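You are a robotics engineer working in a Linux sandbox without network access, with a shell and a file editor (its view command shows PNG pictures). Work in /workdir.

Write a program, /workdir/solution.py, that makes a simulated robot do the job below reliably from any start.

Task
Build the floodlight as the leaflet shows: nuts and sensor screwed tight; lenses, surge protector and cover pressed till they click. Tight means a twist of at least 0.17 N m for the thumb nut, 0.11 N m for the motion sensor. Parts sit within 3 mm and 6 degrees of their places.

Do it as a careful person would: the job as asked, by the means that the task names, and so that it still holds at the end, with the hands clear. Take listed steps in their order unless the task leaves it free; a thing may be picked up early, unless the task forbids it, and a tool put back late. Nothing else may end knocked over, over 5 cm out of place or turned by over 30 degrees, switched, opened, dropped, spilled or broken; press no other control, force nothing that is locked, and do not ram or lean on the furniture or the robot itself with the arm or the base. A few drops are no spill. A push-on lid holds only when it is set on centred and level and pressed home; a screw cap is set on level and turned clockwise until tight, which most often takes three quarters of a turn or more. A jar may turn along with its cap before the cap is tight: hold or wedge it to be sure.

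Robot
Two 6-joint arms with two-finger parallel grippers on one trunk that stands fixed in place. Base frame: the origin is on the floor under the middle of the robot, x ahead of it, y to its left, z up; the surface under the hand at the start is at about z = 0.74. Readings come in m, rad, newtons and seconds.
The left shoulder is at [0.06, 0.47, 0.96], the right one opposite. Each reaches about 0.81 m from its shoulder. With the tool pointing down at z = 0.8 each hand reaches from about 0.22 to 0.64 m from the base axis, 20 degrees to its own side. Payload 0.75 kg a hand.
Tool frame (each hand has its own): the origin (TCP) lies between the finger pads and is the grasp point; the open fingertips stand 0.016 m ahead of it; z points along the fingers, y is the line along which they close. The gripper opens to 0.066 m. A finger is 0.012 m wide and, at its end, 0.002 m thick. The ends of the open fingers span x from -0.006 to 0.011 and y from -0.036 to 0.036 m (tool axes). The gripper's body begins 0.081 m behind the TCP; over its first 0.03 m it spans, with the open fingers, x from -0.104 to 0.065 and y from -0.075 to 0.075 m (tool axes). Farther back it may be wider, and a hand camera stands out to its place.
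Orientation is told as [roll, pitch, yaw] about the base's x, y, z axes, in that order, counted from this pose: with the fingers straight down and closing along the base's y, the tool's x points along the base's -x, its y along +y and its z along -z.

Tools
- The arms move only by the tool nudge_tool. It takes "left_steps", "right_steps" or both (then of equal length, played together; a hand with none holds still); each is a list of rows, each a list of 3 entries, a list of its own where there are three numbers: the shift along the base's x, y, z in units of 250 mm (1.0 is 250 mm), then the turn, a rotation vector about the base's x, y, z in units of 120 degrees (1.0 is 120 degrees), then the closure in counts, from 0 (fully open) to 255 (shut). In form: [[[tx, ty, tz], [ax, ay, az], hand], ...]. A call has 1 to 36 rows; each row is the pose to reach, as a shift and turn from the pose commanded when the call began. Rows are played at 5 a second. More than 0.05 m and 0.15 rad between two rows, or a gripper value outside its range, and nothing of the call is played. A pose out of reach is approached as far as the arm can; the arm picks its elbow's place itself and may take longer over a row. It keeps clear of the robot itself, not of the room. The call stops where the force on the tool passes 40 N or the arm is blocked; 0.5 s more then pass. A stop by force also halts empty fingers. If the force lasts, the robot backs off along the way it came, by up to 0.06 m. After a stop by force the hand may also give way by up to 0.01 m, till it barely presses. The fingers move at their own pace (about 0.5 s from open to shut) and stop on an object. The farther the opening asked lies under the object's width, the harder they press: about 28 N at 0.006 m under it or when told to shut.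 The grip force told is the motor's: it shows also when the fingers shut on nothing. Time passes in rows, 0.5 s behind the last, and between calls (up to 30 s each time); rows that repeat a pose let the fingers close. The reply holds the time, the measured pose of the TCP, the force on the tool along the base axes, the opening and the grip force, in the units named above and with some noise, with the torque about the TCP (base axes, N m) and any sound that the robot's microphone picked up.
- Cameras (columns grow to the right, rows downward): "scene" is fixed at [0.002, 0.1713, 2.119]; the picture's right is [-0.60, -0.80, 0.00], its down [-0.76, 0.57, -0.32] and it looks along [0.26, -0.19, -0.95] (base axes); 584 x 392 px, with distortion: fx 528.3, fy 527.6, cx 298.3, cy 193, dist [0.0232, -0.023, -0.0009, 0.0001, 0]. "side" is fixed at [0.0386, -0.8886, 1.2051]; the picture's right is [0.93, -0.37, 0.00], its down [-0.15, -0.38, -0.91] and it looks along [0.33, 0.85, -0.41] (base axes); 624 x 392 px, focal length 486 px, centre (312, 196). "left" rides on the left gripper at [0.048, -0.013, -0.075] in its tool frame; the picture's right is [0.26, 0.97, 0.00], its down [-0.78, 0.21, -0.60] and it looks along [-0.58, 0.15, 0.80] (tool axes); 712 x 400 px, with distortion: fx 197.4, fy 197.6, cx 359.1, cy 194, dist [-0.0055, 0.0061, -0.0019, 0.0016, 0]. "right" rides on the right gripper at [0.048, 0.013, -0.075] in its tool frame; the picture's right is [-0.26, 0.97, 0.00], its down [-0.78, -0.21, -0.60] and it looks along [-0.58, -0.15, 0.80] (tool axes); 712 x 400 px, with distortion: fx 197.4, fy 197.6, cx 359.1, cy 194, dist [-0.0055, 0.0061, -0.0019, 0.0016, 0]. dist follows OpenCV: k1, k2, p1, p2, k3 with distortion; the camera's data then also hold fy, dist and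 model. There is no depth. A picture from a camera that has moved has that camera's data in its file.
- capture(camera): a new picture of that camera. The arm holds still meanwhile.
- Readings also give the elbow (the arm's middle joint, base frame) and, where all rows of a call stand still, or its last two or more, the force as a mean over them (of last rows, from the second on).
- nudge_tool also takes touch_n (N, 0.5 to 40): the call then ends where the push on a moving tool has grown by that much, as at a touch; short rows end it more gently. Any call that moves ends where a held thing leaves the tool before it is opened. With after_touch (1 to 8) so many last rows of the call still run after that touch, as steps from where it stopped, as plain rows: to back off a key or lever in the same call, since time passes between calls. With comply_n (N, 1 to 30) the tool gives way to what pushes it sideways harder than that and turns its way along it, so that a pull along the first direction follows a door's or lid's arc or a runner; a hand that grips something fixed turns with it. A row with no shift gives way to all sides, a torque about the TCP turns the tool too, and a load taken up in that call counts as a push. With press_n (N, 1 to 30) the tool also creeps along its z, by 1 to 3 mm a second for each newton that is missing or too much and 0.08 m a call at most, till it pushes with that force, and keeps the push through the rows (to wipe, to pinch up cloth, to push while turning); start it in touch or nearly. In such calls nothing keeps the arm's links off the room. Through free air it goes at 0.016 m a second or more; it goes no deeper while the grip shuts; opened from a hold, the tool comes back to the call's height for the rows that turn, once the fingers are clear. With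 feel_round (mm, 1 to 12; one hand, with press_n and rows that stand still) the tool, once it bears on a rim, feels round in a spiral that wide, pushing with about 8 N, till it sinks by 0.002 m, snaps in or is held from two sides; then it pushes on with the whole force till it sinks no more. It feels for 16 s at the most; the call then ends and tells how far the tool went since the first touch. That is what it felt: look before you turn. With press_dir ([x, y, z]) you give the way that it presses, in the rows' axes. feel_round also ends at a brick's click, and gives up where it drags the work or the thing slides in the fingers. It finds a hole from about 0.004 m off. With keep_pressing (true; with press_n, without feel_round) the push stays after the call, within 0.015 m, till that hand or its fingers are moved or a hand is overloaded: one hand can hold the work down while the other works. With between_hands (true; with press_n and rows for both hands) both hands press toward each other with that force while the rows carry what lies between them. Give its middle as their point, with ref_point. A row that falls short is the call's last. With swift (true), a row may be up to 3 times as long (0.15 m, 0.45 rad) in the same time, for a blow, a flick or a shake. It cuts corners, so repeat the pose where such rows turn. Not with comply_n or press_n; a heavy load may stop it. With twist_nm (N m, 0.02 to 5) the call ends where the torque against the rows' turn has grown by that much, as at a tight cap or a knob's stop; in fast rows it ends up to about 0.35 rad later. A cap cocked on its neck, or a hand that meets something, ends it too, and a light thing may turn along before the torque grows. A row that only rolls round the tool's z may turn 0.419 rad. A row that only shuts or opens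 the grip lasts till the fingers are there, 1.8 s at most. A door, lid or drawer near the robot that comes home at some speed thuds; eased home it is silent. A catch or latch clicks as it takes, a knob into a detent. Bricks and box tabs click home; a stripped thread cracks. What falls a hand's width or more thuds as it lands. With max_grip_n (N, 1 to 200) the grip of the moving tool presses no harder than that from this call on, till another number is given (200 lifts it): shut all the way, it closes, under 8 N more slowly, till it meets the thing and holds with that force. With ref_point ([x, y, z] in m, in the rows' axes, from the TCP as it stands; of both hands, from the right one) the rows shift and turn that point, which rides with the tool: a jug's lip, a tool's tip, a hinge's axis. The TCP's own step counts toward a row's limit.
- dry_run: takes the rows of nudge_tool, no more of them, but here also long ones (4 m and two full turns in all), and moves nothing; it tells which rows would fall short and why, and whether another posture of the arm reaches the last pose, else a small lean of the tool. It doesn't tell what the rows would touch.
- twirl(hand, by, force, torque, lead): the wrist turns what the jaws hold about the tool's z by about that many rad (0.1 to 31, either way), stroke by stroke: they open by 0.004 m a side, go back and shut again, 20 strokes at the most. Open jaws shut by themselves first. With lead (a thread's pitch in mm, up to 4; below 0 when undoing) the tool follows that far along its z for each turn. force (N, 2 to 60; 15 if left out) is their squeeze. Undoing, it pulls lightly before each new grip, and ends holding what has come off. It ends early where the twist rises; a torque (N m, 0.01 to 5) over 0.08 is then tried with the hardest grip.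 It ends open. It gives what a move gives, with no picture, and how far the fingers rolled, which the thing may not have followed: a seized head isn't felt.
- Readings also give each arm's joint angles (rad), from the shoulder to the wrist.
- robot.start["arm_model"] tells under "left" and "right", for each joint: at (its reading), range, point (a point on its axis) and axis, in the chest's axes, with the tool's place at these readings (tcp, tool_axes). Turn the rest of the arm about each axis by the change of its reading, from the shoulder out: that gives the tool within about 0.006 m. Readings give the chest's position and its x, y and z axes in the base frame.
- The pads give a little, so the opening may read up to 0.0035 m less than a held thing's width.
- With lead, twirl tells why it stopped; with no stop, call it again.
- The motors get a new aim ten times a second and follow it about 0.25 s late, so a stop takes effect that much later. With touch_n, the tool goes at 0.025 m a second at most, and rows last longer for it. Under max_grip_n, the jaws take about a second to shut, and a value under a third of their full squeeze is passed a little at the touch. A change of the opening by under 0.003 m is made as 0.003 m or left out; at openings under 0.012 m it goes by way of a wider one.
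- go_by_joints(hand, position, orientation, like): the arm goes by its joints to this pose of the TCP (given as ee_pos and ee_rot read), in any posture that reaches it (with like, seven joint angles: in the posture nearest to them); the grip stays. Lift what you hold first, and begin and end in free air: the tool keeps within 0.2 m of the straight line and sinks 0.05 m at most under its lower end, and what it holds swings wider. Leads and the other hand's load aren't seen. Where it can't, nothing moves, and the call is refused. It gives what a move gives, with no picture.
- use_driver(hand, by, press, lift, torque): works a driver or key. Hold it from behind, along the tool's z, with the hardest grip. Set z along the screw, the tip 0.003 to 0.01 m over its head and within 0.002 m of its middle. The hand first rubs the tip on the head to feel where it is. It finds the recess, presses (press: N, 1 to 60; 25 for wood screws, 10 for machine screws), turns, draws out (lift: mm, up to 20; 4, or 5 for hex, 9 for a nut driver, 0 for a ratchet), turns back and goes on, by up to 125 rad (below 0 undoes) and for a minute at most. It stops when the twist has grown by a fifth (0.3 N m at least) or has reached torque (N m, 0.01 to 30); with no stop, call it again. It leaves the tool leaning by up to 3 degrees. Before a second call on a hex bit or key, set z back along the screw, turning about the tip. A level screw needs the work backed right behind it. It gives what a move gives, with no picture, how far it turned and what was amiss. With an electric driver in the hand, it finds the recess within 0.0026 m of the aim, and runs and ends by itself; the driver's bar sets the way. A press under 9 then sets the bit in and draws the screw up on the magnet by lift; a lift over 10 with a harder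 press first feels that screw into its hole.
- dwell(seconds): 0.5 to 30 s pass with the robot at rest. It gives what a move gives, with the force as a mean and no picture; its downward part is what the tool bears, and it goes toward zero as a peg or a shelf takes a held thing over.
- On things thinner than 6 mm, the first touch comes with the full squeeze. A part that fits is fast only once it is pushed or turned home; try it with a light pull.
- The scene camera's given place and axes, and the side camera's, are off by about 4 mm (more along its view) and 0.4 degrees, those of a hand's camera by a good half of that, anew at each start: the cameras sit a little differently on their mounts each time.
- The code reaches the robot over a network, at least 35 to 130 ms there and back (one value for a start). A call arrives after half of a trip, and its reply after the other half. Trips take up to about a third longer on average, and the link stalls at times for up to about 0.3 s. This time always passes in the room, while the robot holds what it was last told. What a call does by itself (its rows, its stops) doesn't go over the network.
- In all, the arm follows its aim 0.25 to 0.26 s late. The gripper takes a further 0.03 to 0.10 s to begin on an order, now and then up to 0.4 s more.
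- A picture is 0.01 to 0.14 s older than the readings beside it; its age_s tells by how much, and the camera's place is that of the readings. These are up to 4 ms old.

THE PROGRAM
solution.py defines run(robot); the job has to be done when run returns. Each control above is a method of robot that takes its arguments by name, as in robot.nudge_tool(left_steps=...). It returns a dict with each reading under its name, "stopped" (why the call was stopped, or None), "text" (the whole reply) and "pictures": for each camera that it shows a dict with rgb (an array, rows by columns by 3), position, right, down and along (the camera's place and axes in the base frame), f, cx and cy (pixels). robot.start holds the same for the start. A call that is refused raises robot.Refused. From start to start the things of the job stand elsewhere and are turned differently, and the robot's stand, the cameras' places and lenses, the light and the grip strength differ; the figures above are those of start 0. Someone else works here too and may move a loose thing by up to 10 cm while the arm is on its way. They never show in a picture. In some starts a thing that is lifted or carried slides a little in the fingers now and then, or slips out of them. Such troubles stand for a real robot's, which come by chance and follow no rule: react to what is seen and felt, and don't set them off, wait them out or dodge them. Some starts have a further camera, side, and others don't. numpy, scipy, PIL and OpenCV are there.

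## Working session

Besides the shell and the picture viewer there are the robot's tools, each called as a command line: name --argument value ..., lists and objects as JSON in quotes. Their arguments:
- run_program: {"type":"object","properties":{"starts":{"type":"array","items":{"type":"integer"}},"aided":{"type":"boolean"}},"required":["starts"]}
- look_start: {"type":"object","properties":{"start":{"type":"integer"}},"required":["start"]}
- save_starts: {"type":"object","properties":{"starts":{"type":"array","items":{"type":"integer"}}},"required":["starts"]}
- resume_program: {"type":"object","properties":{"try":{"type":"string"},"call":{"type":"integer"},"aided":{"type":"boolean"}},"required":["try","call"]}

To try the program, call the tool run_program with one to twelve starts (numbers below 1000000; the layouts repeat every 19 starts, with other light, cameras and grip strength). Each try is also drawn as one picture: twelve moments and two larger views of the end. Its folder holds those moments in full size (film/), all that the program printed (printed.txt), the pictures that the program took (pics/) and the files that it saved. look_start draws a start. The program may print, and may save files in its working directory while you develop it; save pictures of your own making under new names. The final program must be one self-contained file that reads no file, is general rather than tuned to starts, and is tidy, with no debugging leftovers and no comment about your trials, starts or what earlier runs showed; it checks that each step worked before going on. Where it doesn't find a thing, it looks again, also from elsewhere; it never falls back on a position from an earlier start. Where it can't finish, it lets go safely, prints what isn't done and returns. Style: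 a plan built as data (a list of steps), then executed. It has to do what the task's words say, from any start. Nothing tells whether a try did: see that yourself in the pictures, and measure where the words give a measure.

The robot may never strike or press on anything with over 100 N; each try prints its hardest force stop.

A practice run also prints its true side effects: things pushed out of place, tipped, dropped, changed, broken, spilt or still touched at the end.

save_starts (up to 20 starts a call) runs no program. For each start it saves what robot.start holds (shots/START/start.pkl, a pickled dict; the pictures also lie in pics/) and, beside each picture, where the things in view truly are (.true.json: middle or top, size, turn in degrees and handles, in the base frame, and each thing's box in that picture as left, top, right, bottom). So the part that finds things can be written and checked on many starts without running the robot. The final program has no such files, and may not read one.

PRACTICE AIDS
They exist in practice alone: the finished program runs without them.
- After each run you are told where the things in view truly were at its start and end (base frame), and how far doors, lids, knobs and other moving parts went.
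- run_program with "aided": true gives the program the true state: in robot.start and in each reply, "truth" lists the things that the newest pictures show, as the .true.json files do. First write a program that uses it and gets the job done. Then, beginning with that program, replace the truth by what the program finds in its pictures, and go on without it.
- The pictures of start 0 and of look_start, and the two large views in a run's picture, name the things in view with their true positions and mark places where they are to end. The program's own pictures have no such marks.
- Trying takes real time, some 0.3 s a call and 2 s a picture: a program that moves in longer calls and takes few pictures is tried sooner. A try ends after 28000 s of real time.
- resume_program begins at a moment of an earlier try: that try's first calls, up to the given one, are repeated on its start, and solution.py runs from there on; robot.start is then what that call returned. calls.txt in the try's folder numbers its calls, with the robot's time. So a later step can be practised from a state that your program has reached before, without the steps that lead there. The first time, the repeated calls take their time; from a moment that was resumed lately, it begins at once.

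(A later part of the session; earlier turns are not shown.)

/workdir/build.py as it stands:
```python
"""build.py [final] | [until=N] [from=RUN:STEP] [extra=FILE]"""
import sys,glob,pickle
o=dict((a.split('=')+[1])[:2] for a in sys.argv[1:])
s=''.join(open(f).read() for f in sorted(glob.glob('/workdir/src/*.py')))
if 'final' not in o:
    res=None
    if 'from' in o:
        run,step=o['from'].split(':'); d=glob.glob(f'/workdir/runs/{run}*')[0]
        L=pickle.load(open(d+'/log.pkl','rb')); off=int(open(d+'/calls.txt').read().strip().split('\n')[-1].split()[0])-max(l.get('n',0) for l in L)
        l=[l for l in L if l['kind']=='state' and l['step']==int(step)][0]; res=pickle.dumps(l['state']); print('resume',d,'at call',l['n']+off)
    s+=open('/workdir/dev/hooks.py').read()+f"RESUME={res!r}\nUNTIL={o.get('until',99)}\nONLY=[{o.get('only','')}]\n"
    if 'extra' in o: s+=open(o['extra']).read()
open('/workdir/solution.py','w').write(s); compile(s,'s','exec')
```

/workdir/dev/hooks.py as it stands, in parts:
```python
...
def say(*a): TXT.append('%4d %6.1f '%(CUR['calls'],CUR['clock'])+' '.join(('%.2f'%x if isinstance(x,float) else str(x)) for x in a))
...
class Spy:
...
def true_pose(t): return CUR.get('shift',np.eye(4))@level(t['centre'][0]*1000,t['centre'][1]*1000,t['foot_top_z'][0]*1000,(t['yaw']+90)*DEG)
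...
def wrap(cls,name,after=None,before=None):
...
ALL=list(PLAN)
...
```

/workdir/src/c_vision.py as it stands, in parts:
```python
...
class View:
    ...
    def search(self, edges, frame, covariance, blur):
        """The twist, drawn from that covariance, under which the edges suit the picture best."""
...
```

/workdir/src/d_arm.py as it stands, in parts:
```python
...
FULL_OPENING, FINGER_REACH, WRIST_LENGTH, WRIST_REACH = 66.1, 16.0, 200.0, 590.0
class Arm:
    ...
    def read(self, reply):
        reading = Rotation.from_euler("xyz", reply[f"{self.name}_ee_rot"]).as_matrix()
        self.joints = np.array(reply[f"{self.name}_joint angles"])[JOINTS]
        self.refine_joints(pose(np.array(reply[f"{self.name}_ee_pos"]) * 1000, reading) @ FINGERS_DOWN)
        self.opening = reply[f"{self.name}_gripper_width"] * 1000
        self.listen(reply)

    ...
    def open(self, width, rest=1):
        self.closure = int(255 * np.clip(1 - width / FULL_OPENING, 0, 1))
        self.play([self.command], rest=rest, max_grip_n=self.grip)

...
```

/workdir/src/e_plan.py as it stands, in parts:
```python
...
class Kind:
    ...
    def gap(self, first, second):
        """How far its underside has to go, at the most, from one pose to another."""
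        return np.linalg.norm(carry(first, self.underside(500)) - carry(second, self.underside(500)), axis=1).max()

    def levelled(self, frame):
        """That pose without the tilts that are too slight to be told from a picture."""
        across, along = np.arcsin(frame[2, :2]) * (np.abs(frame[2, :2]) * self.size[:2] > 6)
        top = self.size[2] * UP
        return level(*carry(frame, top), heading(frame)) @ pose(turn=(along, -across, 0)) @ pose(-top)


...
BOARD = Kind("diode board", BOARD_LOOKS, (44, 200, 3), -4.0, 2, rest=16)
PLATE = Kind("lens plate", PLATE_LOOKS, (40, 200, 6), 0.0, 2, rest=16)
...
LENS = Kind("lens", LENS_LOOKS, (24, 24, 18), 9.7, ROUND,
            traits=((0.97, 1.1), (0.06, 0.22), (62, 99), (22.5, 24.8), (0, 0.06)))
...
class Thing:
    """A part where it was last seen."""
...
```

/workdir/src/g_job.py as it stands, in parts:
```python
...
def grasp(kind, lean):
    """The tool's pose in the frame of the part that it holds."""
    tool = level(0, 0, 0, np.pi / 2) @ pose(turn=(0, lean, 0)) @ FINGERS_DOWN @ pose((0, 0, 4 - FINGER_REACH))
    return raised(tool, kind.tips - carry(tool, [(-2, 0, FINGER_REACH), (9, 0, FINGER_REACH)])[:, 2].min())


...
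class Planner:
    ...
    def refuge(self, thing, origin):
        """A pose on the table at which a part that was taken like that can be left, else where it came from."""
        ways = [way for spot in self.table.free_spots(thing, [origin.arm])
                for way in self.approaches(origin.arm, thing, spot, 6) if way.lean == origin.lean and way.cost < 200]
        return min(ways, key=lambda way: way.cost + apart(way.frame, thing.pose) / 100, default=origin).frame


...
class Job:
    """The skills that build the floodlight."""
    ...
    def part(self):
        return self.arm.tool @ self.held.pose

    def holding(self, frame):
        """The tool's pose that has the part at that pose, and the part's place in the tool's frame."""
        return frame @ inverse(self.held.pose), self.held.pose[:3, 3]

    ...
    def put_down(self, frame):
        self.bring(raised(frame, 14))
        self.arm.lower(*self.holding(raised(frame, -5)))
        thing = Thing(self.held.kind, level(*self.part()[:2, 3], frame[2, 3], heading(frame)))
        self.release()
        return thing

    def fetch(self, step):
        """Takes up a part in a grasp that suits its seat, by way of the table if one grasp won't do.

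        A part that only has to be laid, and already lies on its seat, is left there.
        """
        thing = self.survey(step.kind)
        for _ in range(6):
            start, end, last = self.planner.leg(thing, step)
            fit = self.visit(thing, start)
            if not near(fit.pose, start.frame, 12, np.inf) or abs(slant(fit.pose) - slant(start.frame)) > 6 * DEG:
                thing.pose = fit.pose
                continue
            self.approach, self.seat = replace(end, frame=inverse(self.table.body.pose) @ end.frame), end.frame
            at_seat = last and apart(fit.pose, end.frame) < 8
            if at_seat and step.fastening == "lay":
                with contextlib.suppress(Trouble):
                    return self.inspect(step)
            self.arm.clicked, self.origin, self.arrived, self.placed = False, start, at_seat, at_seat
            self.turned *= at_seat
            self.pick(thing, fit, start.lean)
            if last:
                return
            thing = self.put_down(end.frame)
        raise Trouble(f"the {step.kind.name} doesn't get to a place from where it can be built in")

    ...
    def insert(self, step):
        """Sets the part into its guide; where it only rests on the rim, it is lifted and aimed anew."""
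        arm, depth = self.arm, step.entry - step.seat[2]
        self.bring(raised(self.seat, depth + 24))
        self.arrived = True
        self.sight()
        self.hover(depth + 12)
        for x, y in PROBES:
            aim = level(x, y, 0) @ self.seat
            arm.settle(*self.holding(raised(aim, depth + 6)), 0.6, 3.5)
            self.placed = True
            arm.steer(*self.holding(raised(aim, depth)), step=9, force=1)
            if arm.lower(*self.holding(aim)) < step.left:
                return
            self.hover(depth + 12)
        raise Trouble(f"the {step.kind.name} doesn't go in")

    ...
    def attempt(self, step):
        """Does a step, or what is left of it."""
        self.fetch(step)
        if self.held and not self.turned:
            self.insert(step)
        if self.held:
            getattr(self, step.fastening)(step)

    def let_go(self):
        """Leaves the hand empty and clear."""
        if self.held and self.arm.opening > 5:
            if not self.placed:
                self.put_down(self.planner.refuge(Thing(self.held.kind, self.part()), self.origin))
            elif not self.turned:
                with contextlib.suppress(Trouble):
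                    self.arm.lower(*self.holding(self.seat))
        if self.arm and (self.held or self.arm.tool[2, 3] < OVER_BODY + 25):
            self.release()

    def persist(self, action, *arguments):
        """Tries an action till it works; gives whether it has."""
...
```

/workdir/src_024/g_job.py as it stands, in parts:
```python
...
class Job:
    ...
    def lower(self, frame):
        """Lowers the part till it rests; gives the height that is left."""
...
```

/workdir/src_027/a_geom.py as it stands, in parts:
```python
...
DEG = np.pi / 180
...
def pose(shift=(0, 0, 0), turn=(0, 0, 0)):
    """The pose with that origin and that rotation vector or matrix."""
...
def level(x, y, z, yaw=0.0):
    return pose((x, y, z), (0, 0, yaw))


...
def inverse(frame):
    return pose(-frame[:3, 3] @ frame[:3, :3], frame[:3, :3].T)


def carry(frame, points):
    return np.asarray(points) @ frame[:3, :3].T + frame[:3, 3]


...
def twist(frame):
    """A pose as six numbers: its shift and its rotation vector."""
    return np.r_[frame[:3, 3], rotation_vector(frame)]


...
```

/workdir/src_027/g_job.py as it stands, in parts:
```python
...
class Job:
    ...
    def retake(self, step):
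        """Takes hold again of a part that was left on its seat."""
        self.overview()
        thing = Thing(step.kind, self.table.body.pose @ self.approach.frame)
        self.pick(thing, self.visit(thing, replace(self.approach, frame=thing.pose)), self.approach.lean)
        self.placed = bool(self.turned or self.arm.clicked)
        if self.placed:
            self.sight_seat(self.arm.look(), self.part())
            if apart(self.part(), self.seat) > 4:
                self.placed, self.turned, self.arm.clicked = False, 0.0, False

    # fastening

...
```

```bash
cd /workdir && python3 - <<'EOF'
def sub(path, old, new, count=1):
    s=open(path).read()
    assert s.count(old)>=1, (path, old)
    open(path,'w').write(s.replace(old,new,count))
J='src/g_job.py'
sub(J,"            self.turned *= at_seat\n","")
sub(J,"if self.held and not self.turned:","if self.held and not (self.placed and self.turned):")
sub(J,'''< step.left:
                return
''','''< step.left:
                self.turned = 0.0
                return
''')
sub(J,'''            if not self.placed:
                self.put_down(self.planner.refuge(Thing(self.held.kind, self.part()), self.origin))
            elif not self.turned:
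                with contextlib.suppress(Trouble):
                    self.arm.lower(*self.holding(self.seat))
''','''            if self.placed:
                with contextlib.suppress(Trouble):
                    self.arm.lower(*self.holding(self.seat))
            else:
                self.put_down(self.planner.refuge(Thing(self.held.kind, self.part()), self.origin))
''')
EOF
cat > dev/drop.py <<'EOF'

# ---- recovery test: the harness itself opens the fingers once in each step's first carry
ATTEMPTS=6
_get=Spy.__getattr__
def _getattr(s,name):
    call=_get(s,name)
    def faulty(**kw):
        if name!='nudge_tool' or not CUR.pop('arm_drop',0): return call(**kw)
        key=[k for k in kw if k.endswith('_steps')][0]; rows=kw[key]; j=CUR['job']
        k=int(CUR['rng'].integers(1,len(rows))); c=int(255*(1-(j.arm.opening+7)/FULL_OPENING))
        rows=rows[:k]+[[r[0],r[1],c] for r in (rows+rows[-1:]*3)[k:k+3]]
        call(**{key:rows}); o=call(**{key:[[[0,0,0],[0,0,0],255]]*2}); say('DROP at row',k,'of',len(kw[key]))
        CUR['dropped']=True
        return dict(o,stopped='dropped it')
    return faulty
Spy.__getattr__=_getattr
def _bring(j,frame):
    CUR.setdefault('rng',np.random.default_rng(int(abs(j.arms[0].zero[0])*1e6)))
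    if j.step not in CUR.setdefault('had',[]): CUR['had'].append(j.step); CUR['arm_drop']=1
wrap(Job,'bring',None,_bring)
def _landed(j,r):
    if CUR.pop('dropped',0):
        old=CUR.get('places',[]); c=[t for t in CUR['truth'] if t['name'].endswith(j.step.kind.name)]
        t=max(c,key=lambda t:min([np.linalg.norm(np.array(t['centre'])-p) for p in old]+[9]),default=None)
        CUR['land']=t and (carry(inverse(j.table.body.pose),true_pose(t)[:3,3]).round().astype(int).tolist(),t['tilt']); say('LANDED',CUR['land'])
    elif j.step: CUR['places']=[np.array(t['centre']) for t in CUR['truth'] if t['name'].endswith(j.step.kind.name)]
wrap(Job,'overview',_landed)
_print=print
def print(*a):
    if not str(a[0]).startswith('Trouble'): _print(*a)
_carry=Job.carry_out
def _carry_out(j,step):
    n=len(TXT); CUR['land']=None; ok=_carry(j,step); tr=sum('TROUBLE' in t for t in TXT[n:])
    say('RESULT',ALL.index(step),step.kind.name.split()[-1],CUR['land'],'ok' if ok else 'FAILED',tr)
    if not ok:
        _print('FAILED',step.kind.name,CUR['land']); j.persist(j.let_go)
        j.table.done.append(step)
    return ok or step.kind not in (BOARD,PLATE)
Job.carry_out=_carry_out
EOF
python3 build.py extra=dev/drop.py && cd dev && python3 - <<'EOF'
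from lib import *
for k in (BOARD,PLATE,LENS):
    for l in (-22,-12,0,12,22): print(k.name,l,inverse(grasp(k,l*DEG))[:3,3])
f=level(1,2,3,.7)@pose(turn=(.1,.05,0)); print(twist(f),twist(PLATE.levelled(f)),twist(LENS.levelled(f)),PLATE.gap(f,PLATE.levelled(f)))
f=level(1,2,3,.7)@pose(turn=(.1,.25,0)); print(twist(f),twist(PLATE.levelled(f)))
EOF
```

```text
diode board -22 [ 1.15  0.   14.86]
diode board -12 [ 0.37 -0.   13.74]
diode board 0 [ 0. -0. 12.]
diode board 12 [-0.07 -0.   12.32]
diode board 22 [-0.17  0.   12.42]
lens plate -22 [ 2.65  0.   18.56]
lens plate -12 [ 1.2  -0.   17.66]
lens plate 0 [ 0. -0. 16.]
lens plate 12 [-0.9  -0.   16.23]
lens plate 22 [-1.67  0.   16.13]
lens -22 [ 6.29  0.   27.56]
lens -12 [ 3.22 -0.   27.15]
lens 0 [ 0.  -0.  25.7]
lens 12 [-2.92 -0.   25.72]
lens 22 [-5.3   0.   25.13]
[1.   2.   3.   0.08 0.08 0.7 ] [1.23 2.19 2.99 0.1  0.04 0.7 ] [2.84 1.2  2.89 0.   0.   0.7 ] 1.2866595346283463
[1.   2.   3.   0.01 0.27 0.7 ] [1.01 1.98 3.   0.01 0.27 0.71]
```

run_program --starts '[1,3,7,8,9,10,11,19,24,32,34,37]' --aided true

```text
start 1: the program ran to its end; ended at 239 s after 116 calls; force stops 0; side effects: none; picture: runs/028_start1/film.png
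truly, at the start (base frame, m): diode board middle [0.392, 0.352, 0.757], turned 0.0 degrees; lens plate middle [0.392, 0.428, 0.759], turned 0.0 degrees; lamp driver middle [0.456, -0.37, 0.751], turned 161.0 degrees; thumb nut middle [0.571, 0.079, 0.746], turned -22.0 degrees; thumb nut middle [0.26, 0.1, 0.746], turned 97.0 degrees; frosted lens middle [0.343, -0.116, 0.749], turned -175.0 degrees; frosted lens middle [0.383, -0.274, 0.749], turned -174.0 degrees; frosted lens middle [0.292, -0.111, 0.749], turned 100.0 degrees; frosted lens middle [0.263, 0.047, 0.749], turned -90.0 degrees; frosted lens middle [0.614, -0.136, 0.749], turned 103.0 degrees; surge protector middle [0.383, -0.381, 0.752], turned -43.0 degrees; gear cover middle [0.476, -0.184, 0.755], turned -113.0 degrees; motion sensor middle [0.234, -0.08, 0.755], turned 114.0 degrees; floodlight body middle [0.422, 0.099, 0.766], turned -90.0 degrees
truly, at the end (base frame, m): diode board middle [0.385, 0.089, 0.774], turned -90.0 degrees; lens plate middle [0.393, 0.236, 0.765], turned -46.0 degrees; lamp driver middle [0.456, -0.37, 0.751], turned 161.0 degrees; thumb nut middle [0.571, 0.079, 0.746], turned -22.0 degrees; thumb nut middle [0.26, 0.1, 0.746], turned 97.0 degrees; frosted lens middle [0.343, -0.116, 0.749], turned -175.0 degrees; frosted lens middle [0.383, -0.274, 0.749], turned -174.0 degrees; frosted lens middle [0.292, -0.111, 0.749], turned 100.0 degrees; frosted lens middle [0.263, 0.047, 0.749], turned -90.0 degrees; frosted lens middle [0.614, -0.136, 0.749], turned 103.0 degrees; surge protector middle [0.383, -0.381, 0.752], turned -43.0 degrees; gear cover middle [0.476, -0.184, 0.755], turned -113.0 degrees; motion sensor middle [0.234, -0.08, 0.755], turned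 114.0 degrees
FAILED lens plate ([-30, 146, 0], 15)
Not done: thumb nut, thumb nut, lens, lens, lens, lens, lens, surge protector, lamp driver, gear cover, motion sensor
calls 116 clock 239.1

start 3: the program ran to its end; ended at 1776 s after 1267 calls; force stops 0; side effects: none; picture: runs/028_start3/film.png
truly, at the start (base frame, m): diode board middle [0.392, 0.252, 0.757], turned 0.0 degrees; lens plate middle [0.392, 0.328, 0.759], turned 0.0 degrees; lamp driver middle [0.423, -0.269, 0.751], turned -42.0 degrees; thumb nut middle [0.254, 0.113, 0.746], turned -46.0 degrees; thumb nut middle [0.237, 0.004, 0.746], turned 136.0 degrees; frosted lens middle [0.309, 0.085, 0.749], turned 141.0 degrees; frosted lens middle [0.29, 0.024, 0.749], turned -33.0 degrees; frosted lens middle [0.244, -0.069, 0.749], turned -103.0 degrees; frosted lens middle [0.303, -0.239, 0.749], turned 100.0 degrees; frosted lens middle [0.313, -0.427, 0.749], turned -40.0 degrees; surge protector middle [0.298, -0.366, 0.752], turned 135.0 degrees; gear cover middle [0.602, -0.333, 0.755], turned 70.0 degrees; motion sensor middle [0.619, -0.183, 0.755], turned 61.0 degrees; floodlight body middle [0.422, -0.001, 0.766], turned -90.0 degrees
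truly, at the end (base frame, m): diode board middle [0.368, -0.024, 0.774], turned -92.0 degrees; lens plate middle [0.369, -0.025, 0.779], turned -92.0 degrees; lamp driver middle [0.446, 0.04, 0.774], turned 88.0 degrees; thumb nut middle [0.372, 0.063, 0.788], turned -1.0 degrees; thumb nut middle [0.365, -0.113, 0.788], turned 35.0 degrees; frosted lens middle [0.37, 0.005, 0.785], turned 139.0 degrees; frosted lens middle [0.288, 0.123, 0.749], turned -123.0 degrees; frosted lens middle [0.369, -0.025, 0.785], turned -24.0 degrees; frosted lens middle [0.367, -0.055, 0.785], turned 160.0 degrees; frosted lens middle [0.366, -0.085, 0.785], turned 51.0 degrees; surge protector middle [0.262, -0.096, 0.752], turned 90.0 degrees; gear cover middle [0.446, 0.021, 0.778], turned 87.0 degrees; motion sensor middle [0.616, -0.215, 0.756], turned 4.0 degrees; open polybag middle [0.413, 0.96, 0.779]
FAILED lens ([-120, 85, 0], 180)
FAILED surge protector ([-64, -253, 0], 90)
FAILED motion sensor ([218, -181, -6], 90)
The floodlight is built.
calls 1267 clock 1775.8

start 7: the program ran to its end; ended at 1904 s after 1421 calls; force stops 0; side effects: none; picture: runs/028_start7/film.png
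truly, at the start (base frame, m): diode board middle [0.392, 0.252, 0.757], turned 0.0 degrees; lens plate middle [0.39, 0.315, 0.759], turned 3.0 degrees; lamp driver middle [0.397, -0.234, 0.751], turned -64.0 degrees; thumb nut middle [0.279, 0.127, 0.746], turned 25.0 degrees; thumb nut middle [0.254, -0.07, 0.746], turned -15.0 degrees; frosted lens middle [0.273, -0.2, 0.749], turned 50.0 degrees; frosted lens middle [0.519, -0.224, 0.749], turned 79.0 degrees; frosted lens middle [0.263, -0.371, 0.749], turned -162.0 degrees; frosted lens middle [0.244, -0.145, 0.749], turned 88.0 degrees; frosted lens middle [0.244, 0.059, 0.749], turned 62.0 degrees; surge protector middle [0.4, -0.394, 0.752], turned 6.0 degrees; gear cover middle [0.495, -0.327, 0.755], turned -75.0 degrees; motion sensor middle [0.467, -0.223, 0.755], turned -23.0 degrees; floodlight body middle [0.422, -0.001, 0.766], turned -90.0 degrees; leaflet middle [0.714, -0.131, 0.873], turned -81.0 degrees
truly, at the end (base frame, m): diode board middle [0.384, -0.01, 0.774], turned -91.0 degrees; lens plate middle [0.384, -0.01, 0.779], turned -91.0 degrees; lamp driver middle [0.399, -0.233, 0.751], turned -55.0 degrees; thumb nut middle [0.376, 0.106, 0.776], turned -159.0 degrees; thumb nut middle [0.382, -0.097, 0.788], turned -39.0 degrees; frosted lens middle [0.384, -0.04, 0.785], turned 143.0 degrees; frosted lens middle [0.383, -0.07, 0.785], turned 168.0 degrees; frosted lens middle [0.386, 0.05, 0.785], turned -43.0 degrees; frosted lens middle [0.384, -0.01, 0.785], turned 177.0 degrees; frosted lens middle [0.385, 0.02, 0.785], turned 16.0 degrees; surge protector middle [0.431, -0.195, 0.752], turned 31.0 degrees; gear cover middle [0.495, -0.328, 0.755], turned -75.0 degrees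; motion sensor middle [0.457, -0.083, 0.786], turned -30.0 degrees
FAILED thumb nut ([-116, 112, 0], 180)
FAILED surge protector ([9, -201, 0], 0)
FAILED lamp driver None
FAILED gear cover None
The floodlight is built.
calls 1421 clock 1903.8

start 8: the program ran to its end; ended at 264 s after 175 calls; force stops 2, the hardest at 40 N; side effects: none; picture: runs/028_start8/film.png
truly, at the start (base frame, m): diode board middle [0.392, 0.252, 0.757], turned 0.0 degrees; lens plate middle [0.392, 0.328, 0.759], turned 0.0 degrees; lamp driver middle [0.36, -0.233, 0.751], turned 165.0 degrees; thumb nut middle [0.567, 0.104, 0.746], turned -121.0 degrees; thumb nut middle [0.227, 0.09, 0.746], turned 98.0 degrees; frosted lens middle [0.262, 0.197, 0.749], turned 115.0 degrees; frosted lens middle [0.323, 0.194, 0.749], turned -81.0 degrees; frosted lens middle [0.532, -0.006, 0.749], turned -134.0 degrees; frosted lens middle [0.377, -0.455, 0.749], turned -96.0 degrees; frosted lens middle [0.494, -0.207, 0.749], turned -109.0 degrees; surge protector middle [0.241, -0.359, 0.752], turned -65.0 degrees; gear cover middle [0.491, -0.358, 0.755], turned 164.0 degrees; motion sensor middle [0.339, -0.388, 0.755], turned 73.0 degrees; floodlight body middle [0.422, -0.001, 0.766], turned -90.0 degrees; leaflet middle [0.737, -0.024, 0.873], turned -84.0 degrees
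truly, at the end (base frame, m): diode board middle [0.41, 0.136, 0.765], turned -54.0 degrees; lens plate middle [0.392, 0.328, 0.759], turned 0.0 degrees; lamp driver middle [0.36, -0.233, 0.751], turned 165.0 degrees; thumb nut middle [0.567, 0.104, 0.746], turned -121.0 degrees; thumb nut middle [0.227, 0.09, 0.746], turned 98.0 degrees; frosted lens middle [0.262, 0.197, 0.749], turned 115.0 degrees; frosted lens middle [0.32, 0.195, 0.749], turned -81.0 degrees; frosted lens middle [0.532, -0.006, 0.749], turned -134.0 degrees; frosted lens middle [0.377, -0.455, 0.749], turned -96.0 degrees; frosted lens middle [0.494, -0.207, 0.749], turned -109.0 degrees; surge protector middle [0.241, -0.359, 0.752], turned -65.0 degrees; gear cover middle [0.491, -0.358, 0.755], turned 164.0 degrees; motion sensor middle [0.339, -0.388, 0.755], turned 73.0 degrees; open polybag middle [0.413, 0.96, 0.779]
FAILED diode board ([-16, 136, 0], 15)
Not done: lens plate, thumb nut, thumb nut, lens, lens, lens, lens, lens, surge protector, lamp driver, gear cover, motion sensor
calls 175 clock 263.8

start 9: the program ran to its end; ended at 2117 s after 1423 calls; force stops 0; side effects: none; picture: runs/028_start9/film.png
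truly, at the start (base frame, m): diode board middle [0.392, 0.352, 0.757], turned 0.0 degrees; lens plate middle [0.392, 0.428, 0.759], turned 0.0 degrees; lamp driver middle [0.3, -0.122, 0.751], turned -45.0 degrees; thumb nut middle [0.237, 0.331, 0.746], turned -44.0 degrees; thumb nut middle [0.549, -0.09, 0.746], turned -89.0 degrees; frosted lens middle [0.248, 0.25, 0.749], turned -136.0 degrees; frosted lens middle [0.265, 0.002, 0.749], turned 116.0 degrees; frosted lens middle [0.437, -0.115, 0.749], turned -105.0 degrees; frosted lens middle [0.378, -0.329, 0.749], turned 88.0 degrees; frosted lens middle [0.549, 0.005, 0.749], turned 133.0 degrees; surge protector middle [0.351, -0.21, 0.752], turned 62.0 degrees; gear cover middle [0.459, -0.21, 0.755], turned -136.0 degrees; motion sensor middle [0.278, -0.28, 0.755], turned -145.0 degrees; floodlight body middle [0.422, 0.099, 0.766], turned -90.0 degrees; leaflet middle [0.711, 0.073, 0.873], turned -81.0 degrees
truly, at the end (base frame, m): diode board middle [0.385, 0.09, 0.774], turned -90.0 degrees; lens plate middle [0.384, 0.09, 0.779], turned -90.0 degrees; lamp driver middle [0.354, 0.008, 0.785], turned -90.0 degrees; thumb nut middle [0.374, 0.257, 0.753], turned -5.0 degrees; thumb nut middle [0.385, 0.002, 0.788], turned 24.0 degrees; frosted lens middle [0.281, 0.163, 0.749], turned -111.0 degrees; frosted lens middle [0.384, 0.12, 0.785], turned 175.0 degrees; frosted lens middle [0.384, 0.06, 0.785], turned 13.0 degrees; frosted lens middle [0.385, 0.03, 0.785], turned 177.0 degrees; frosted lens middle [0.384, 0.09, 0.785], turned 90.0 degrees; surge protector middle [0.46, 0.095, 0.775], turned 90.0 degrees; gear cover middle [0.46, 0.138, 0.778], turned -90.0 degrees; motion sensor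 middle [0.357, -0.086, 0.754], turned -40.0 degrees
FAILED thumb nut ([-109, -59, 0], 171)
FAILED thumb nut ([-49, 168, -3], 90)
FAILED lens ([-149, 127, 0], 180)
FAILED lamp driver ([-68, -82, 25], 79)
FAILED motion sensor ([-65, -175, -12], 127)
The floodlight is built.
calls 1422 clock 2116.7

start 10: the program ran to its end; ended at 1695 s after 1148 calls; force stops 0; side effects: none; picture: runs/028_start10/film.png
truly, at the start (base frame, m): diode board middle [0.392, 0.152, 0.757], turned 0.0 degrees; lens plate middle [0.392, 0.228, 0.759], turned 0.0 degrees; lamp driver middle [0.387, -0.337, 0.751], turned -96.0 degrees; thumb nut middle [0.49, 0.095, 0.746], turned 151.0 degrees; thumb nut middle [0.244, 0.033, 0.746], turned -37.0 degrees; frosted lens middle [0.542, -0.094, 0.749], turned -22.0 degrees; frosted lens middle [0.233, -0.07, 0.749], turned 133.0 degrees; frosted lens middle [0.257, -0.145, 0.749], turned -25.0 degrees; frosted lens middle [0.504, -0.294, 0.749], turned 20.0 degrees; frosted lens middle [0.229, -0.211, 0.749], turned -152.0 degrees; surge protector middle [0.261, -0.491, 0.752], turned 148.0 degrees; gear cover middle [0.475, -0.485, 0.755], turned 111.0 degrees; motion sensor middle [0.511, -0.37, 0.755], turned -165.0 degrees; floodlight body middle [0.422, -0.101, 0.766], turned -90.0 degrees; leaflet middle [0.703, -0.132, 0.873], turned -98.0 degrees
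truly, at the end (base frame, m): diode board middle [0.382, -0.111, 0.774], turned -90.0 degrees; lens plate middle [0.384, -0.11, 0.779], turned -91.0 degrees; lamp driver middle [0.459, -0.043, 0.774], turned -90.0 degrees; thumb nut middle [0.384, -0.023, 0.788], turned 101.0 degrees; thumb nut middle [0.382, -0.199, 0.788], turned -86.0 degrees; frosted lens middle [0.542, -0.094, 0.749], turned -22.0 degrees; frosted lens middle [0.384, -0.08, 0.785], turned 41.0 degrees; frosted lens middle [0.384, -0.11, 0.785], turned 50.0 degrees; frosted lens middle [0.383, -0.17, 0.785], turned 43.0 degrees; frosted lens middle [0.384, -0.05, 0.785], turned -48.0 degrees; surge protector middle [0.458, -0.105, 0.775], turned 90.0 degrees; gear cover middle [0.458, -0.063, 0.778], turned -90.0 degrees; motion sensor middle [0.457, -0.183, 0.786], turned -128.0 degrees; open polybag middle [0.413, 0.86, 0.779]
FAILED lens ([-69, -44, 21], 135)
The floodlight is built.
calls 1148 clock 1694.7

start 11: the program ran to its end; ended at 2597 s after 1932 calls; force stops 0; side effects: none; picture: runs/028_start11/film.png
truly, at the start (base frame, m): diode board middle [0.392, 0.352, 0.757], turned 0.0 degrees; lens plate middle [0.392, 0.428, 0.759], turned 0.0 degrees; lamp driver middle [0.412, -0.141, 0.751], turned -142.0 degrees; thumb nut middle [0.271, 0.046, 0.746], turned -122.0 degrees; thumb nut middle [0.283, 0.196, 0.746], turned 54.0 degrees; frosted lens middle [0.336, -0.133, 0.749], turned 12.0 degrees; frosted lens middle [0.251, -0.101, 0.749], turned 152.0 degrees; frosted lens middle [0.567, 0.021, 0.749], turned -70.0 degrees; frosted lens middle [0.232, -0.044, 0.749], turned -82.0 degrees; frosted lens middle [0.302, -0.071, 0.749], turned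 -170.0 degrees; surge protector middle [0.427, -0.226, 0.752], turned 105.0 degrees; gear cover middle [0.529, -0.261, 0.755], turned 4.0 degrees; motion sensor middle [0.335, -0.361, 0.755], turned -139.0 degrees; floodlight body middle [0.422, 0.099, 0.766], turned -90.0 degrees
truly, at the end (base frame, m): diode board middle [0.386, 0.087, 0.774], turned -90.0 degrees; lens plate middle [0.386, 0.087, 0.779], turned -90.0 degrees; lamp driver middle [0.461, 0.154, 0.774], turned -91.0 degrees; thumb nut middle [0.385, -0.002, 0.788], turned -144.0 degrees; thumb nut middle [0.386, 0.175, 0.788], turned -76.0 degrees; frosted lens middle [0.366, -0.226, 0.749], turned 104.0 degrees; frosted lens middle [0.312, 0.174, 0.749], turned -30.0 degrees; frosted lens middle [0.387, 0.117, 0.785], turned -85.0 degrees; frosted lens middle [0.386, 0.087, 0.785], turned 6.0 degrees; frosted lens middle [0.386, 0.057, 0.785], turned -140.0 degrees; surge protector middle [0.461, 0.092, 0.775], turned 180.0 degrees; gear cover middle [0.283, 0.169, 0.764], turned 87.0 degrees; motion sensor middle [0.46, 0.014, 0.786], turned -74.0 degrees
FAILED thumb nut ([-113, 91, -1], 173)
FAILED lens ([-107, -178, 0], 180)
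FAILED lens ([-90, 63, 3], 180)
FAILED gear cover ([-189, -96, 0], 180)
The floodlight is built.
calls 1932 clock 2597.1

start 19: the program ran to its end; ended at 1646 s after 1098 calls; force stops 0; side effects: none; picture: runs/028_start19/film.png
truly, at the start (base frame, m): diode board middle [0.392, 0.252, 0.757], turned 0.0 degrees; lens plate middle [0.392, 0.328, 0.759], turned 0.0 degrees; lamp driver middle [0.348, -0.447, 0.751], turned 45.0 degrees; thumb nut middle [0.241, 0.001, 0.746], turned -111.0 degrees; thumb nut middle [0.553, 0.067, 0.746], turned -136.0 degrees; frosted lens middle [0.288, 0.159, 0.749], turned 27.0 degrees; frosted lens middle [0.382, -0.37, 0.749], turned 159.0 degrees; frosted lens middle [0.253, -0.408, 0.749], turned 67.0 degrees; frosted lens middle [0.257, -0.066, 0.749], turned 4.0 degrees; frosted lens middle [0.431, -0.465, 0.749], turned -112.0 degrees; surge protector middle [0.591, -0.383, 0.752], turned -111.0 degrees; gear cover middle [0.347, -0.283, 0.755], turned 158.0 degrees; motion sensor middle [0.638, -0.2, 0.755], turned 79.0 degrees; floodlight body middle [0.422, -0.001, 0.766], turned -90.0 degrees
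truly, at the end (base frame, m): 
FAILED lens ([-38, 30, 32], 141)
FAILED lamp driver None
FAILED motion sensor None
The floodlight is built.
calls 1098 clock 1646.1

start 24: the program ran to its end; ended at 1724 s after 1204 calls; force stops 0; side effects: none; picture: runs/028_start24/film.png
truly, at the start (base frame, m): diode board middle [0.392, 0.302, 0.757], turned 0.0 degrees; lens plate middle [0.392, 0.378, 0.759], turned 0.0 degrees; lamp driver middle [0.433, -0.215, 0.751], turned 5.0 degrees; thumb nut middle [0.254, 0.284, 0.746], turned -168.0 degrees; thumb nut middle [0.297, -0.192, 0.746], turned 12.0 degrees; frosted lens middle [0.292, -0.012, 0.749], turned 48.0 degrees; frosted lens middle [0.348, -0.231, 0.749], turned -67.0 degrees; frosted lens middle [0.241, -0.092, 0.749], turned 168.0 degrees; frosted lens middle [0.519, -0.25, 0.749], turned -64.0 degrees; frosted lens middle [0.419, -0.13, 0.749], turned 0.0 degrees; surge protector middle [0.506, -0.307, 0.752], turned 105.0 degrees; gear cover middle [0.392, -0.346, 0.755], turned -77.0 degrees; motion sensor middle [0.262, -0.329, 0.755], turned -133.0 degrees; floodlight body middle [0.422, 0.049, 0.766], turned -90.0 degrees; leaflet middle [0.689, 0.148, 0.873], turned -102.0 degrees
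truly, at the end (base frame, m): diode board middle [0.383, 0.038, 0.774], turned -90.0 degrees; lens plate middle [0.382, 0.04, 0.779], turned -90.0 degrees; lamp driver middle [0.458, 0.106, 0.774], turned 90.0 degrees; thumb nut middle [0.383, 0.127, 0.788], turned -13.0 degrees; thumb nut middle [0.382, -0.049, 0.788], turned -4.0 degrees; frosted lens middle [0.287, 0.09, 0.752], turned -129.0 degrees; frosted lens middle [0.382, -0.02, 0.785], turned -22.0 degrees; frosted lens middle [0.382, 0.07, 0.785], turned 161.0 degrees; frosted lens middle [0.382, 0.01, 0.785], turned -18.0 degrees; frosted lens middle [0.282, 0.13, 0.749], turned 135.0 degrees; surge protector middle [0.458, 0.044, 0.775], turned 90.0 degrees; gear cover middle [0.458, 0.087, 0.778], turned -90.0 degrees; motion sensor middle [0.457, -0.034, 0.786], turned -160.0 degrees
FAILED lens ([-18, -221, -5], 90)
FAILED lens ([-132, 54, -5], 90)
The floodlight is built.
calls 1204 clock 1724.3

start 32: the program ran to its end; ended at 149 s after 66 calls; force stops 0; side effects: none; picture: runs/028_start32/film.png
truly, at the start (base frame, m): diode board middle [0.392, 0.252, 0.757], turned 0.0 degrees; lens plate middle [0.392, 0.328, 0.759], turned 0.0 degrees; lamp driver middle [0.261, -0.177, 0.751], turned 61.0 degrees; thumb nut middle [0.423, 0.195, 0.746], turned 34.0 degrees; thumb nut middle [0.493, -0.211, 0.746], turned -79.0 degrees; frosted lens middle [0.258, -0.041, 0.749], turned 178.0 degrees; frosted lens middle [0.286, 0.005, 0.749], turned 56.0 degrees; frosted lens middle [0.573, 0.02, 0.749], turned 83.0 degrees; frosted lens middle [0.281, -0.282, 0.749], turned -125.0 degrees; frosted lens middle [0.353, -0.223, 0.749], turned -21.0 degrees; surge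 protector middle [0.273, -0.428, 0.752], turned -112.0 degrees; gear cover middle [0.475, -0.382, 0.755], turned 30.0 degrees; motion sensor middle [0.513, -0.292, 0.755], turned -170.0 degrees; floodlight body middle [0.422, -0.001, 0.766], turned -90.0 degrees; leaflet middle [0.725, -0.087, 0.873], turned -96.0 degrees
truly, at the end (base frame, m): diode board middle [0.402, -0.004, 0.779], turned -90.0 degrees; lens plate middle [0.392, 0.328, 0.759], turned 0.0 degrees; lamp driver middle [0.261, -0.177, 0.751], turned 61.0 degrees; thumb nut middle [0.423, 0.195, 0.746], turned 34.0 degrees; thumb nut middle [0.493, -0.211, 0.746], turned -79.0 degrees; frosted lens middle [0.258, -0.041, 0.749], turned 178.0 degrees; frosted lens middle [0.286, 0.005, 0.749], turned 56.0 degrees; frosted lens middle [0.573, 0.02, 0.749], turned 83.0 degrees; frosted lens middle [0.281, -0.282, 0.749], turned -125.0 degrees; frosted lens middle [0.353, -0.223, 0.749], turned -21.0 degrees; surge protector middle [0.273, -0.428, 0.752], turned -112.0 degrees; gear cover middle [0.475, -0.382, 0.755], turned 30.0 degrees; motion sensor middle [0.513, -0.292, 0.755], turned -170.0 degrees; open polybag middle [0.413, 0.96, 0.779]
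FAILED diode board ([-20, 6, 23], 42)
Not done: lens plate, thumb nut, thumb nut, lens, lens, lens, lens, lens, surge protector, lamp driver, gear cover, motion sensor
calls 66 clock 149.1

start 34: the program ran to its end; ended at 209 s after 129 calls; force stops 0; side effects: none; picture: runs/028_start34/film.png
truly, at the start (base frame, m): diode board middle [0.395, 0.358, 0.757], turned 4.0 degrees; lens plate middle [0.392, 0.428, 0.759], turned 0.0 degrees; lamp driver middle [0.562, -0.097, 0.751], turned -136.0 degrees; thumb nut middle [0.264, 0.297, 0.746], turned 90.0 degrees; thumb nut middle [0.253, 0.181, 0.746], turned 78.0 degrees; frosted lens middle [0.272, 0.047, 0.749], turned -103.0 degrees; frosted lens middle [0.298, 0.202, 0.749], turned -176.0 degrees; frosted lens middle [0.287, -0.195, 0.749], turned 9.0 degrees; frosted lens middle [0.334, -0.387, 0.749], turned 31.0 degrees; frosted lens middle [0.257, -0.268, 0.749], turned -67.0 degrees; surge protector middle [0.462, -0.154, 0.752], turned 97.0 degrees; gear cover middle [0.458, -0.279, 0.755], turned 71.0 degrees; motion sensor middle [0.4, -0.16, 0.755], turned -131.0 degrees; floodlight body middle [0.422, 0.099, 0.766], turned -90.0 degrees
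truly, at the end (base frame, m): diode board middle [0.412, 0.285, 0.741], turned 8.0 degrees; lens plate middle [0.392, 0.428, 0.759], turned 0.0 degrees; lamp driver middle [0.562, -0.097, 0.751], turned -136.0 degrees; thumb nut middle [0.264, 0.297, 0.746], turned 90.0 degrees; thumb nut middle [0.253, 0.181, 0.746], turned 78.0 degrees; frosted lens middle [0.272, 0.047, 0.749], turned -103.0 degrees; frosted lens middle [0.298, 0.202, 0.749], turned -176.0 degrees; frosted lens middle [0.287, -0.195, 0.749], turned 9.0 degrees; frosted lens middle [0.334, -0.387, 0.749], turned 31.0 degrees; frosted lens middle [0.257, -0.268, 0.749], turned -67.0 degrees; surge protector middle [0.462, -0.154, 0.752], turned 97.0 degrees; gear cover middle [0.458, -0.279, 0.755], turned 71.0 degrees; motion sensor middle [0.4, -0.16, 0.755], turned -131.0 degrees
FAILED diode board ([-23, 185, 0], 2)
Not done: lens plate, thumb nut, thumb nut, lens, lens, lens, lens, lens, surge protector, lamp driver, gear cover, motion sensor
calls 129 clock 208.6

start 37: the program ran to its end; ended at 290 s after 218 calls; force stops 0; side effects: none; picture: runs/028_start37/film.png
truly, at the start (base frame, m): diode board middle [0.392, 0.352, 0.757], turned 0.0 degrees; lens plate middle [0.392, 0.428, 0.759], turned 0.0 degrees; lamp driver middle [0.385, -0.189, 0.751], turned 97.0 degrees; thumb nut middle [0.568, 0.111, 0.746], turned 148.0 degrees; thumb nut middle [0.236, 0.254, 0.746], turned 103.0 degrees; frosted lens middle [0.273, 0.009, 0.749], turned 125.0 degrees; frosted lens middle [0.567, -0.044, 0.749], turned -71.0 degrees; frosted lens middle [0.239, -0.093, 0.749], turned 176.0 degrees; frosted lens middle [0.267, -0.159, 0.749], turned 151.0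 degrees; frosted lens middle [0.554, -0.099, 0.749], turned -93.0 degrees; surge protector middle [0.419, -0.257, 0.752], turned -115.0 degrees; gear cover middle [0.534, -0.155, 0.755], turned -176.0 degrees; motion sensor middle [0.402, -0.33, 0.755], turned 41.0 degrees; floodlight body middle [0.422, 0.099, 0.766], turned -90.0 degrees; leaflet middle [0.726, 0.124, 0.873], turned -82.0 degrees
truly, at the end (base frame, m): diode board middle [0.382, 0.142, 0.774], turned -42.0 degrees; lens plate middle [0.392, 0.428, 0.759], turned 0.0 degrees; lamp driver middle [0.385, -0.189, 0.751], turned 97.0 degrees; thumb nut middle [0.568, 0.111, 0.746], turned 148.0 degrees; thumb nut middle [0.236, 0.254, 0.746], turned 103.0 degrees; frosted lens middle [0.273, 0.009, 0.749], turned 125.0 degrees; frosted lens middle [0.567, -0.044, 0.749], turned -71.0 degrees; frosted lens middle [0.239, -0.093, 0.749], turned 176.0 degrees; frosted lens middle [0.267, -0.159, 0.749], turned 151.0 degrees; frosted lens middle [0.554, -0.099, 0.749], turned -93.0 degrees; surge protector middle [0.419, -0.257, 0.752], turned -115.0 degrees; gear cover middle [0.534, -0.155, 0.755], turned -176.0 degrees; motion sensor middle [0.402, -0.33, 0.755], turned 41.0 degrees
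FAILED diode board ([-41, 53, 33], 0)
Not done: lens plate, thumb nut, thumb nut, lens, lens, lens, lens, lens, surge protector, lamp driver, gear cover, motion sensor
calls 218 clock 290.4
```

```bash
cd /workdir; cat > dev/res.py <<'EOF'
import sys,glob,re,collections
R=collections.defaultdict(list)
for d in sorted(glob.glob(f'runs/{sys.argv[1]}_*')):
    for l in open(d+'/log.txt'):
        m=re.search(r'RESULT (\d+) (\w+) (.*) (ok|FAILED) (\d+)',l)
        if m:
            land=eval(m[3]); R[m[2]].append((land[1] if land else -1,'%s/%s:%s t%s %s%s'%(d[14:],m[1],','.join(map(str,land[0])) if land else '',land[1] if land else '?','' if m[4]=='ok' else 'F',m[5])))
for k,v in R.items(): print(k,len(v),'failed',sum('F' in s for _,s in v),'\n  ',' | '.join(s for _,s in sorted(v)))
EOF
python3 dev/res.py 028
```

```text
board 12 failed 4 
   1/0:-37,-1,33 t0 1 | 11/0:-38,4,50 t0 2 | 24/0:-30,262,16 t0 1 | 37/0:-41,53,33 t0 F6 | 9/0:-28,261,16 t0 1 | 3/0:-34,201,3 t1 2 | 34/0:-23,185,0 t2 F6 | 10/0:-119,116,0 t3 2 | 19/0:-32,44,33 t7 1 | 8/0:-16,136,0 t15 F6 | 7/0:-30,137,0 t16 1 | 32/0:-20,6,23 t42 F6
plate 8 failed 1 
   24/1:-27,327,16 t0 1 | 7/1:-36,275,16 t0 1 | 9/1:-34,271,16 t0 1 | 19/1:14,177,0 t3 1 | 11/1:-34,179,11 t7 1 | 10/1:-92,196,0 t10 1 | 1/1:-30,146,0 t15 F6 | 3/1:-31,213,3 t25 1
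nut 14 failed 4 
   10/2:-148,77,0 t0 1 | 10/3:-113,83,0 t0 1 | 11/2:-113,-61,0 t0 2 | 19/2:-168,3,0 t0 1 | 19/3:147,-3,0 t0 2 | 24/2:-129,-232,0 t0 1 | 3/2:-108,-39,0 t0 1 | 3/3:-89,126,3 t0 1 | 7/2:-150,-65,0 t0 1 | 24/3:-49,110,19 t62 2 | 9/3:-49,168,-3 t90 F6 | 9/2:-109,-59,0 t171 F6 | 11/3:-113,91,-1 t173 F6 | 7/3:-116,112,0 t180 F6
lens 35 failed 8 
   19/8: t? 1 | 10/4:46,-144,3 t0 1 | 10/6:121,17,0 t0 1 | 10/7:-110,71,0 t0 1 | 10/8:-113,74,0 t0 1 | 11/5:-117,-134,0 t0 1 | 11/6:-116,-132,0 t0 1 | 19/4:11,-455,0 t0 1 | 24/4:60,-226,0 t0 1 | 24/5:59,-225,0 t0 1 | 24/7:-151,-49,0 t0 1 | 3/4:-37,-60,38 t0 1 | 3/5:-86,-157,3 t0 1 | 3/6:-159,-11,0 t0 1 | 7/5:-73,-85,27 t0 1 | 7/6:-179,-140,0 t0 1 | 7/8:-36,-30,36 t0 2 | 9/4:-45,-233,0 t0 1 | 9/5:32,-242,0 t0 1 | 9/7:-147,3,0 t0 1 | 3/7:-68,32,20 t76 2 | 24/6:-18,-221,-5 t90 F6 | 24/8:-132,54,-5 t90 F6 | 10/5:-69,-44,21 t135 F6 | 19/7:-38,30,32 t141 F6 | 19/6:-38,0,31 t145 3 | 11/4:-107,-178,0 t180 F6 | 11/7:-136,-157,0 t180 2 | 11/8:-90,63,3 t180 F6 | 19/5:-127,-293,0 t180 1 | 3/8:-120,85,0 t180 F6 | 7/4:-213,-18,0 t180 1 | 7/7:-212,-15,0 t180 2 | 9/6:-166,-53,0 t180 1 | 9/8:-149,127,0 t180 F6
protector 7 failed 2 
   19/9: t? 1 | 11/9:-122,-88,0 t0 1 | 24/9:-47,-142,3 t0 1 | 7/9:9,-201,0 t0 F6 | 9/9:-136,-63,0 t0 1 | 10/9:39,7,24 t14 1 | 3/9:-64,-253,0 t90 F6
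driver 7 failed 3 
   19/10: t? F6 | 7/10: t? F6 | 11/10:-88,-221,0 t0 1 | 24/10:-31,-185,0 t3 1 | 10/10:45,68,23 t14 3 | 9/10:-68,-82,25 t79 F5 | 3/10:35,-195,0 t180 1
cover 7 failed 2 
   19/11: t? 3 | 7/11: t? F6 | 10/11:53,-375,0 t0 1 | 24/11:-33,-386,0 t0 1 | 3/11:167,-163,0 t0 1 | 9/11:-101,-205,0 t4 3 | 11/11:-189,-96,0 t180 F6
sensor 7 failed 3 
   19/12: t? F6 | 10/12:92,-259,0 t0 1 | 11/12:-130,-205,0 t0 1 | 24/12:-123,-325,0 t0 1 | 7/12:44,-179,0 t0 1 | 3/12:218,-181,-6 t90 F6 | 9/12:-65,-175,-12 t127 F6
```

```bash
cd /workdir && cat > dev/res2.py <<'EOF'
import sys,glob,re,collections
R=collections.defaultdict(list)
for d in sorted(glob.glob(f'runs/{sys.argv[1]}_*')):
    for l in open(d+'/log.txt'):
        m=re.search(r'PICK (.*) \[.* (left|right) lean (\S+)',l)
        if m: kind,lean=m[1].split()[-1],float(m[3]); snd=''
        if 'heard' in l: snd+=l.split('heard:')[1].strip(" ']\n")[:4]
        m=re.search(r'DROP at row (\d+) of (\d+)',l)
        if m: row=m[1]+'/'+m[2]+' l%d %s'%(lean,snd)
        m=re.search(r'LANDED \((.*), (\d+)\)',l)
        if m and kind not in('board','plate'): R[kind].append((int(m[2]),row))
for k,v in R.items(): print(k,' | '.join('t%d %s'%x for x in sorted(v)))
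EOF
python3 dev/res2.py 028; for r in 024_start5 027_start12 027_start5 024_start11; do echo == $r; grep -A12 -m1 "held thing left" runs/$r/log.txt | grep -E "TEXT|found|true" | sed 's/  */ /g' | cut -c1-170 | head -4; done
```

```text
nut t0 1/15 l0  | t0 10/31 l0  | t0 13/23 l0  | t0 14/23 l-4  | t0 16/21 l-4  | t0 3/24 l-30  | t0 5/23 l-4  | t0 6/26 l0  | t0 7/13 l-4  | t62 21/25 l0  | t90 23/27 l0  | t171 16/23 l-12  | t173 7/11 l0  | t180 8/12 l0 
lens t0 1/14 l0  | t0 1/20 l-4  | t0 10/13 l0  | t0 11/16 l0  | t0 12/25 l-8  | t0 13/17 l-16  | t0 16/22 l0  | t0 2/25 l0  | t0 2/28 l0  | t0 22/24 l0  | t0 3/12 l0  | t0 4/14 l0  | t0 4/17 l-16  | t0 5/19 l0  | t0 6/18 l-16  | t0 7/21 l0  | t0 8/17 l0  | t0 9/21 l0  | t0 9/23 l0  | t76 8/11 l0  | t90 2/15 l-12  | t90 8/13 l0 thud | t135 17/23 l0  | t141 11/13 l0  | t145 20/21 l0  | t180 1/24 l-4  | t180 10/14 l0  | t180 20/22 l0  | t180 3/14 l0  | t180 3/15 l4  | t180 5/14 l-8  | t180 5/16 l0  | t180 6/11 l0  | t180 8/25 l4 
protector t0 13/27 l-16  | t0 18/30 l0  | t0 20/23 l0  | t0 21/26 l0  | t14 26/28 l0  | t90 9/35 l-16 
driver t0 4/19 l0  | t3 10/25 l0  | t14 21/22 l-4  | t79 13/24 l-22  | t180 14/18 l-22 
cover t0 1/28 l0  | t0 12/26 l-16  | t0 2/23 l0  | t4 20/29 l0  | t180 21/29 l0 
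sensor t0 15/24 l0  | t0 3/18 l0  | t0 7/16 l0  | t0 7/24 l-8  | t90 4/27 l-16  | t127 13/21 l0 
== 024_start5
 140 195.3 TEXT nudge_tool stopped in row 5 (right hand): the held thing left the tool; the commanded pose is now the measured one ['stopped in row 5 (right hand): the he
== 027_start12
 88 154.2 TEXT nudge_tool ['stopped in row 5 (right hand): the held thing left the tool; the commanded pose is now the measured one']
 96 171.8 found [252.9 27. 739.1] slant 0 true [ 0.3 -0.6 0.9 0. 47. ]
== 027_start5
 561 843.6 TEXT nudge_tool ['stopped in row 6 (right hand): the held thing left the tool; the commanded pose is now the measured one']
 569 858.8 found [ 433.3 -204.4 739.9] slant 0 true [-0.4 -1.4 0.1 0. 12. ]
== 024_start11
 274 414.4 TEXT nudge_tool stopped in row 2 (left hand): the held thing left the tool; the commanded pose is now the measured one ['stopped in row 2 (left hand): the held
 282 422.3 st [16. 18. 2.9 1.2] e [-42 -1 8 -23 -2 15] F [1 8 7] z 47.0 true [-25.1 -17.5 -5. 0. 30. ]
 283 423.3 st [-5.2 -7.9 3.9 -2.1] e [ 4 12 4 -9 -7 9] F [0 0 0] z 48.1 true [-10.5 5.9 -6.1 0. 32. ]
 284 424.3 st [-3.2 -2.3 0.6 -1. ] e [ 2 3 6 3 -1 -6] F [0 0 4] z 44.7 true [-12.6 0.1 -2.7 0. 32. ]
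```

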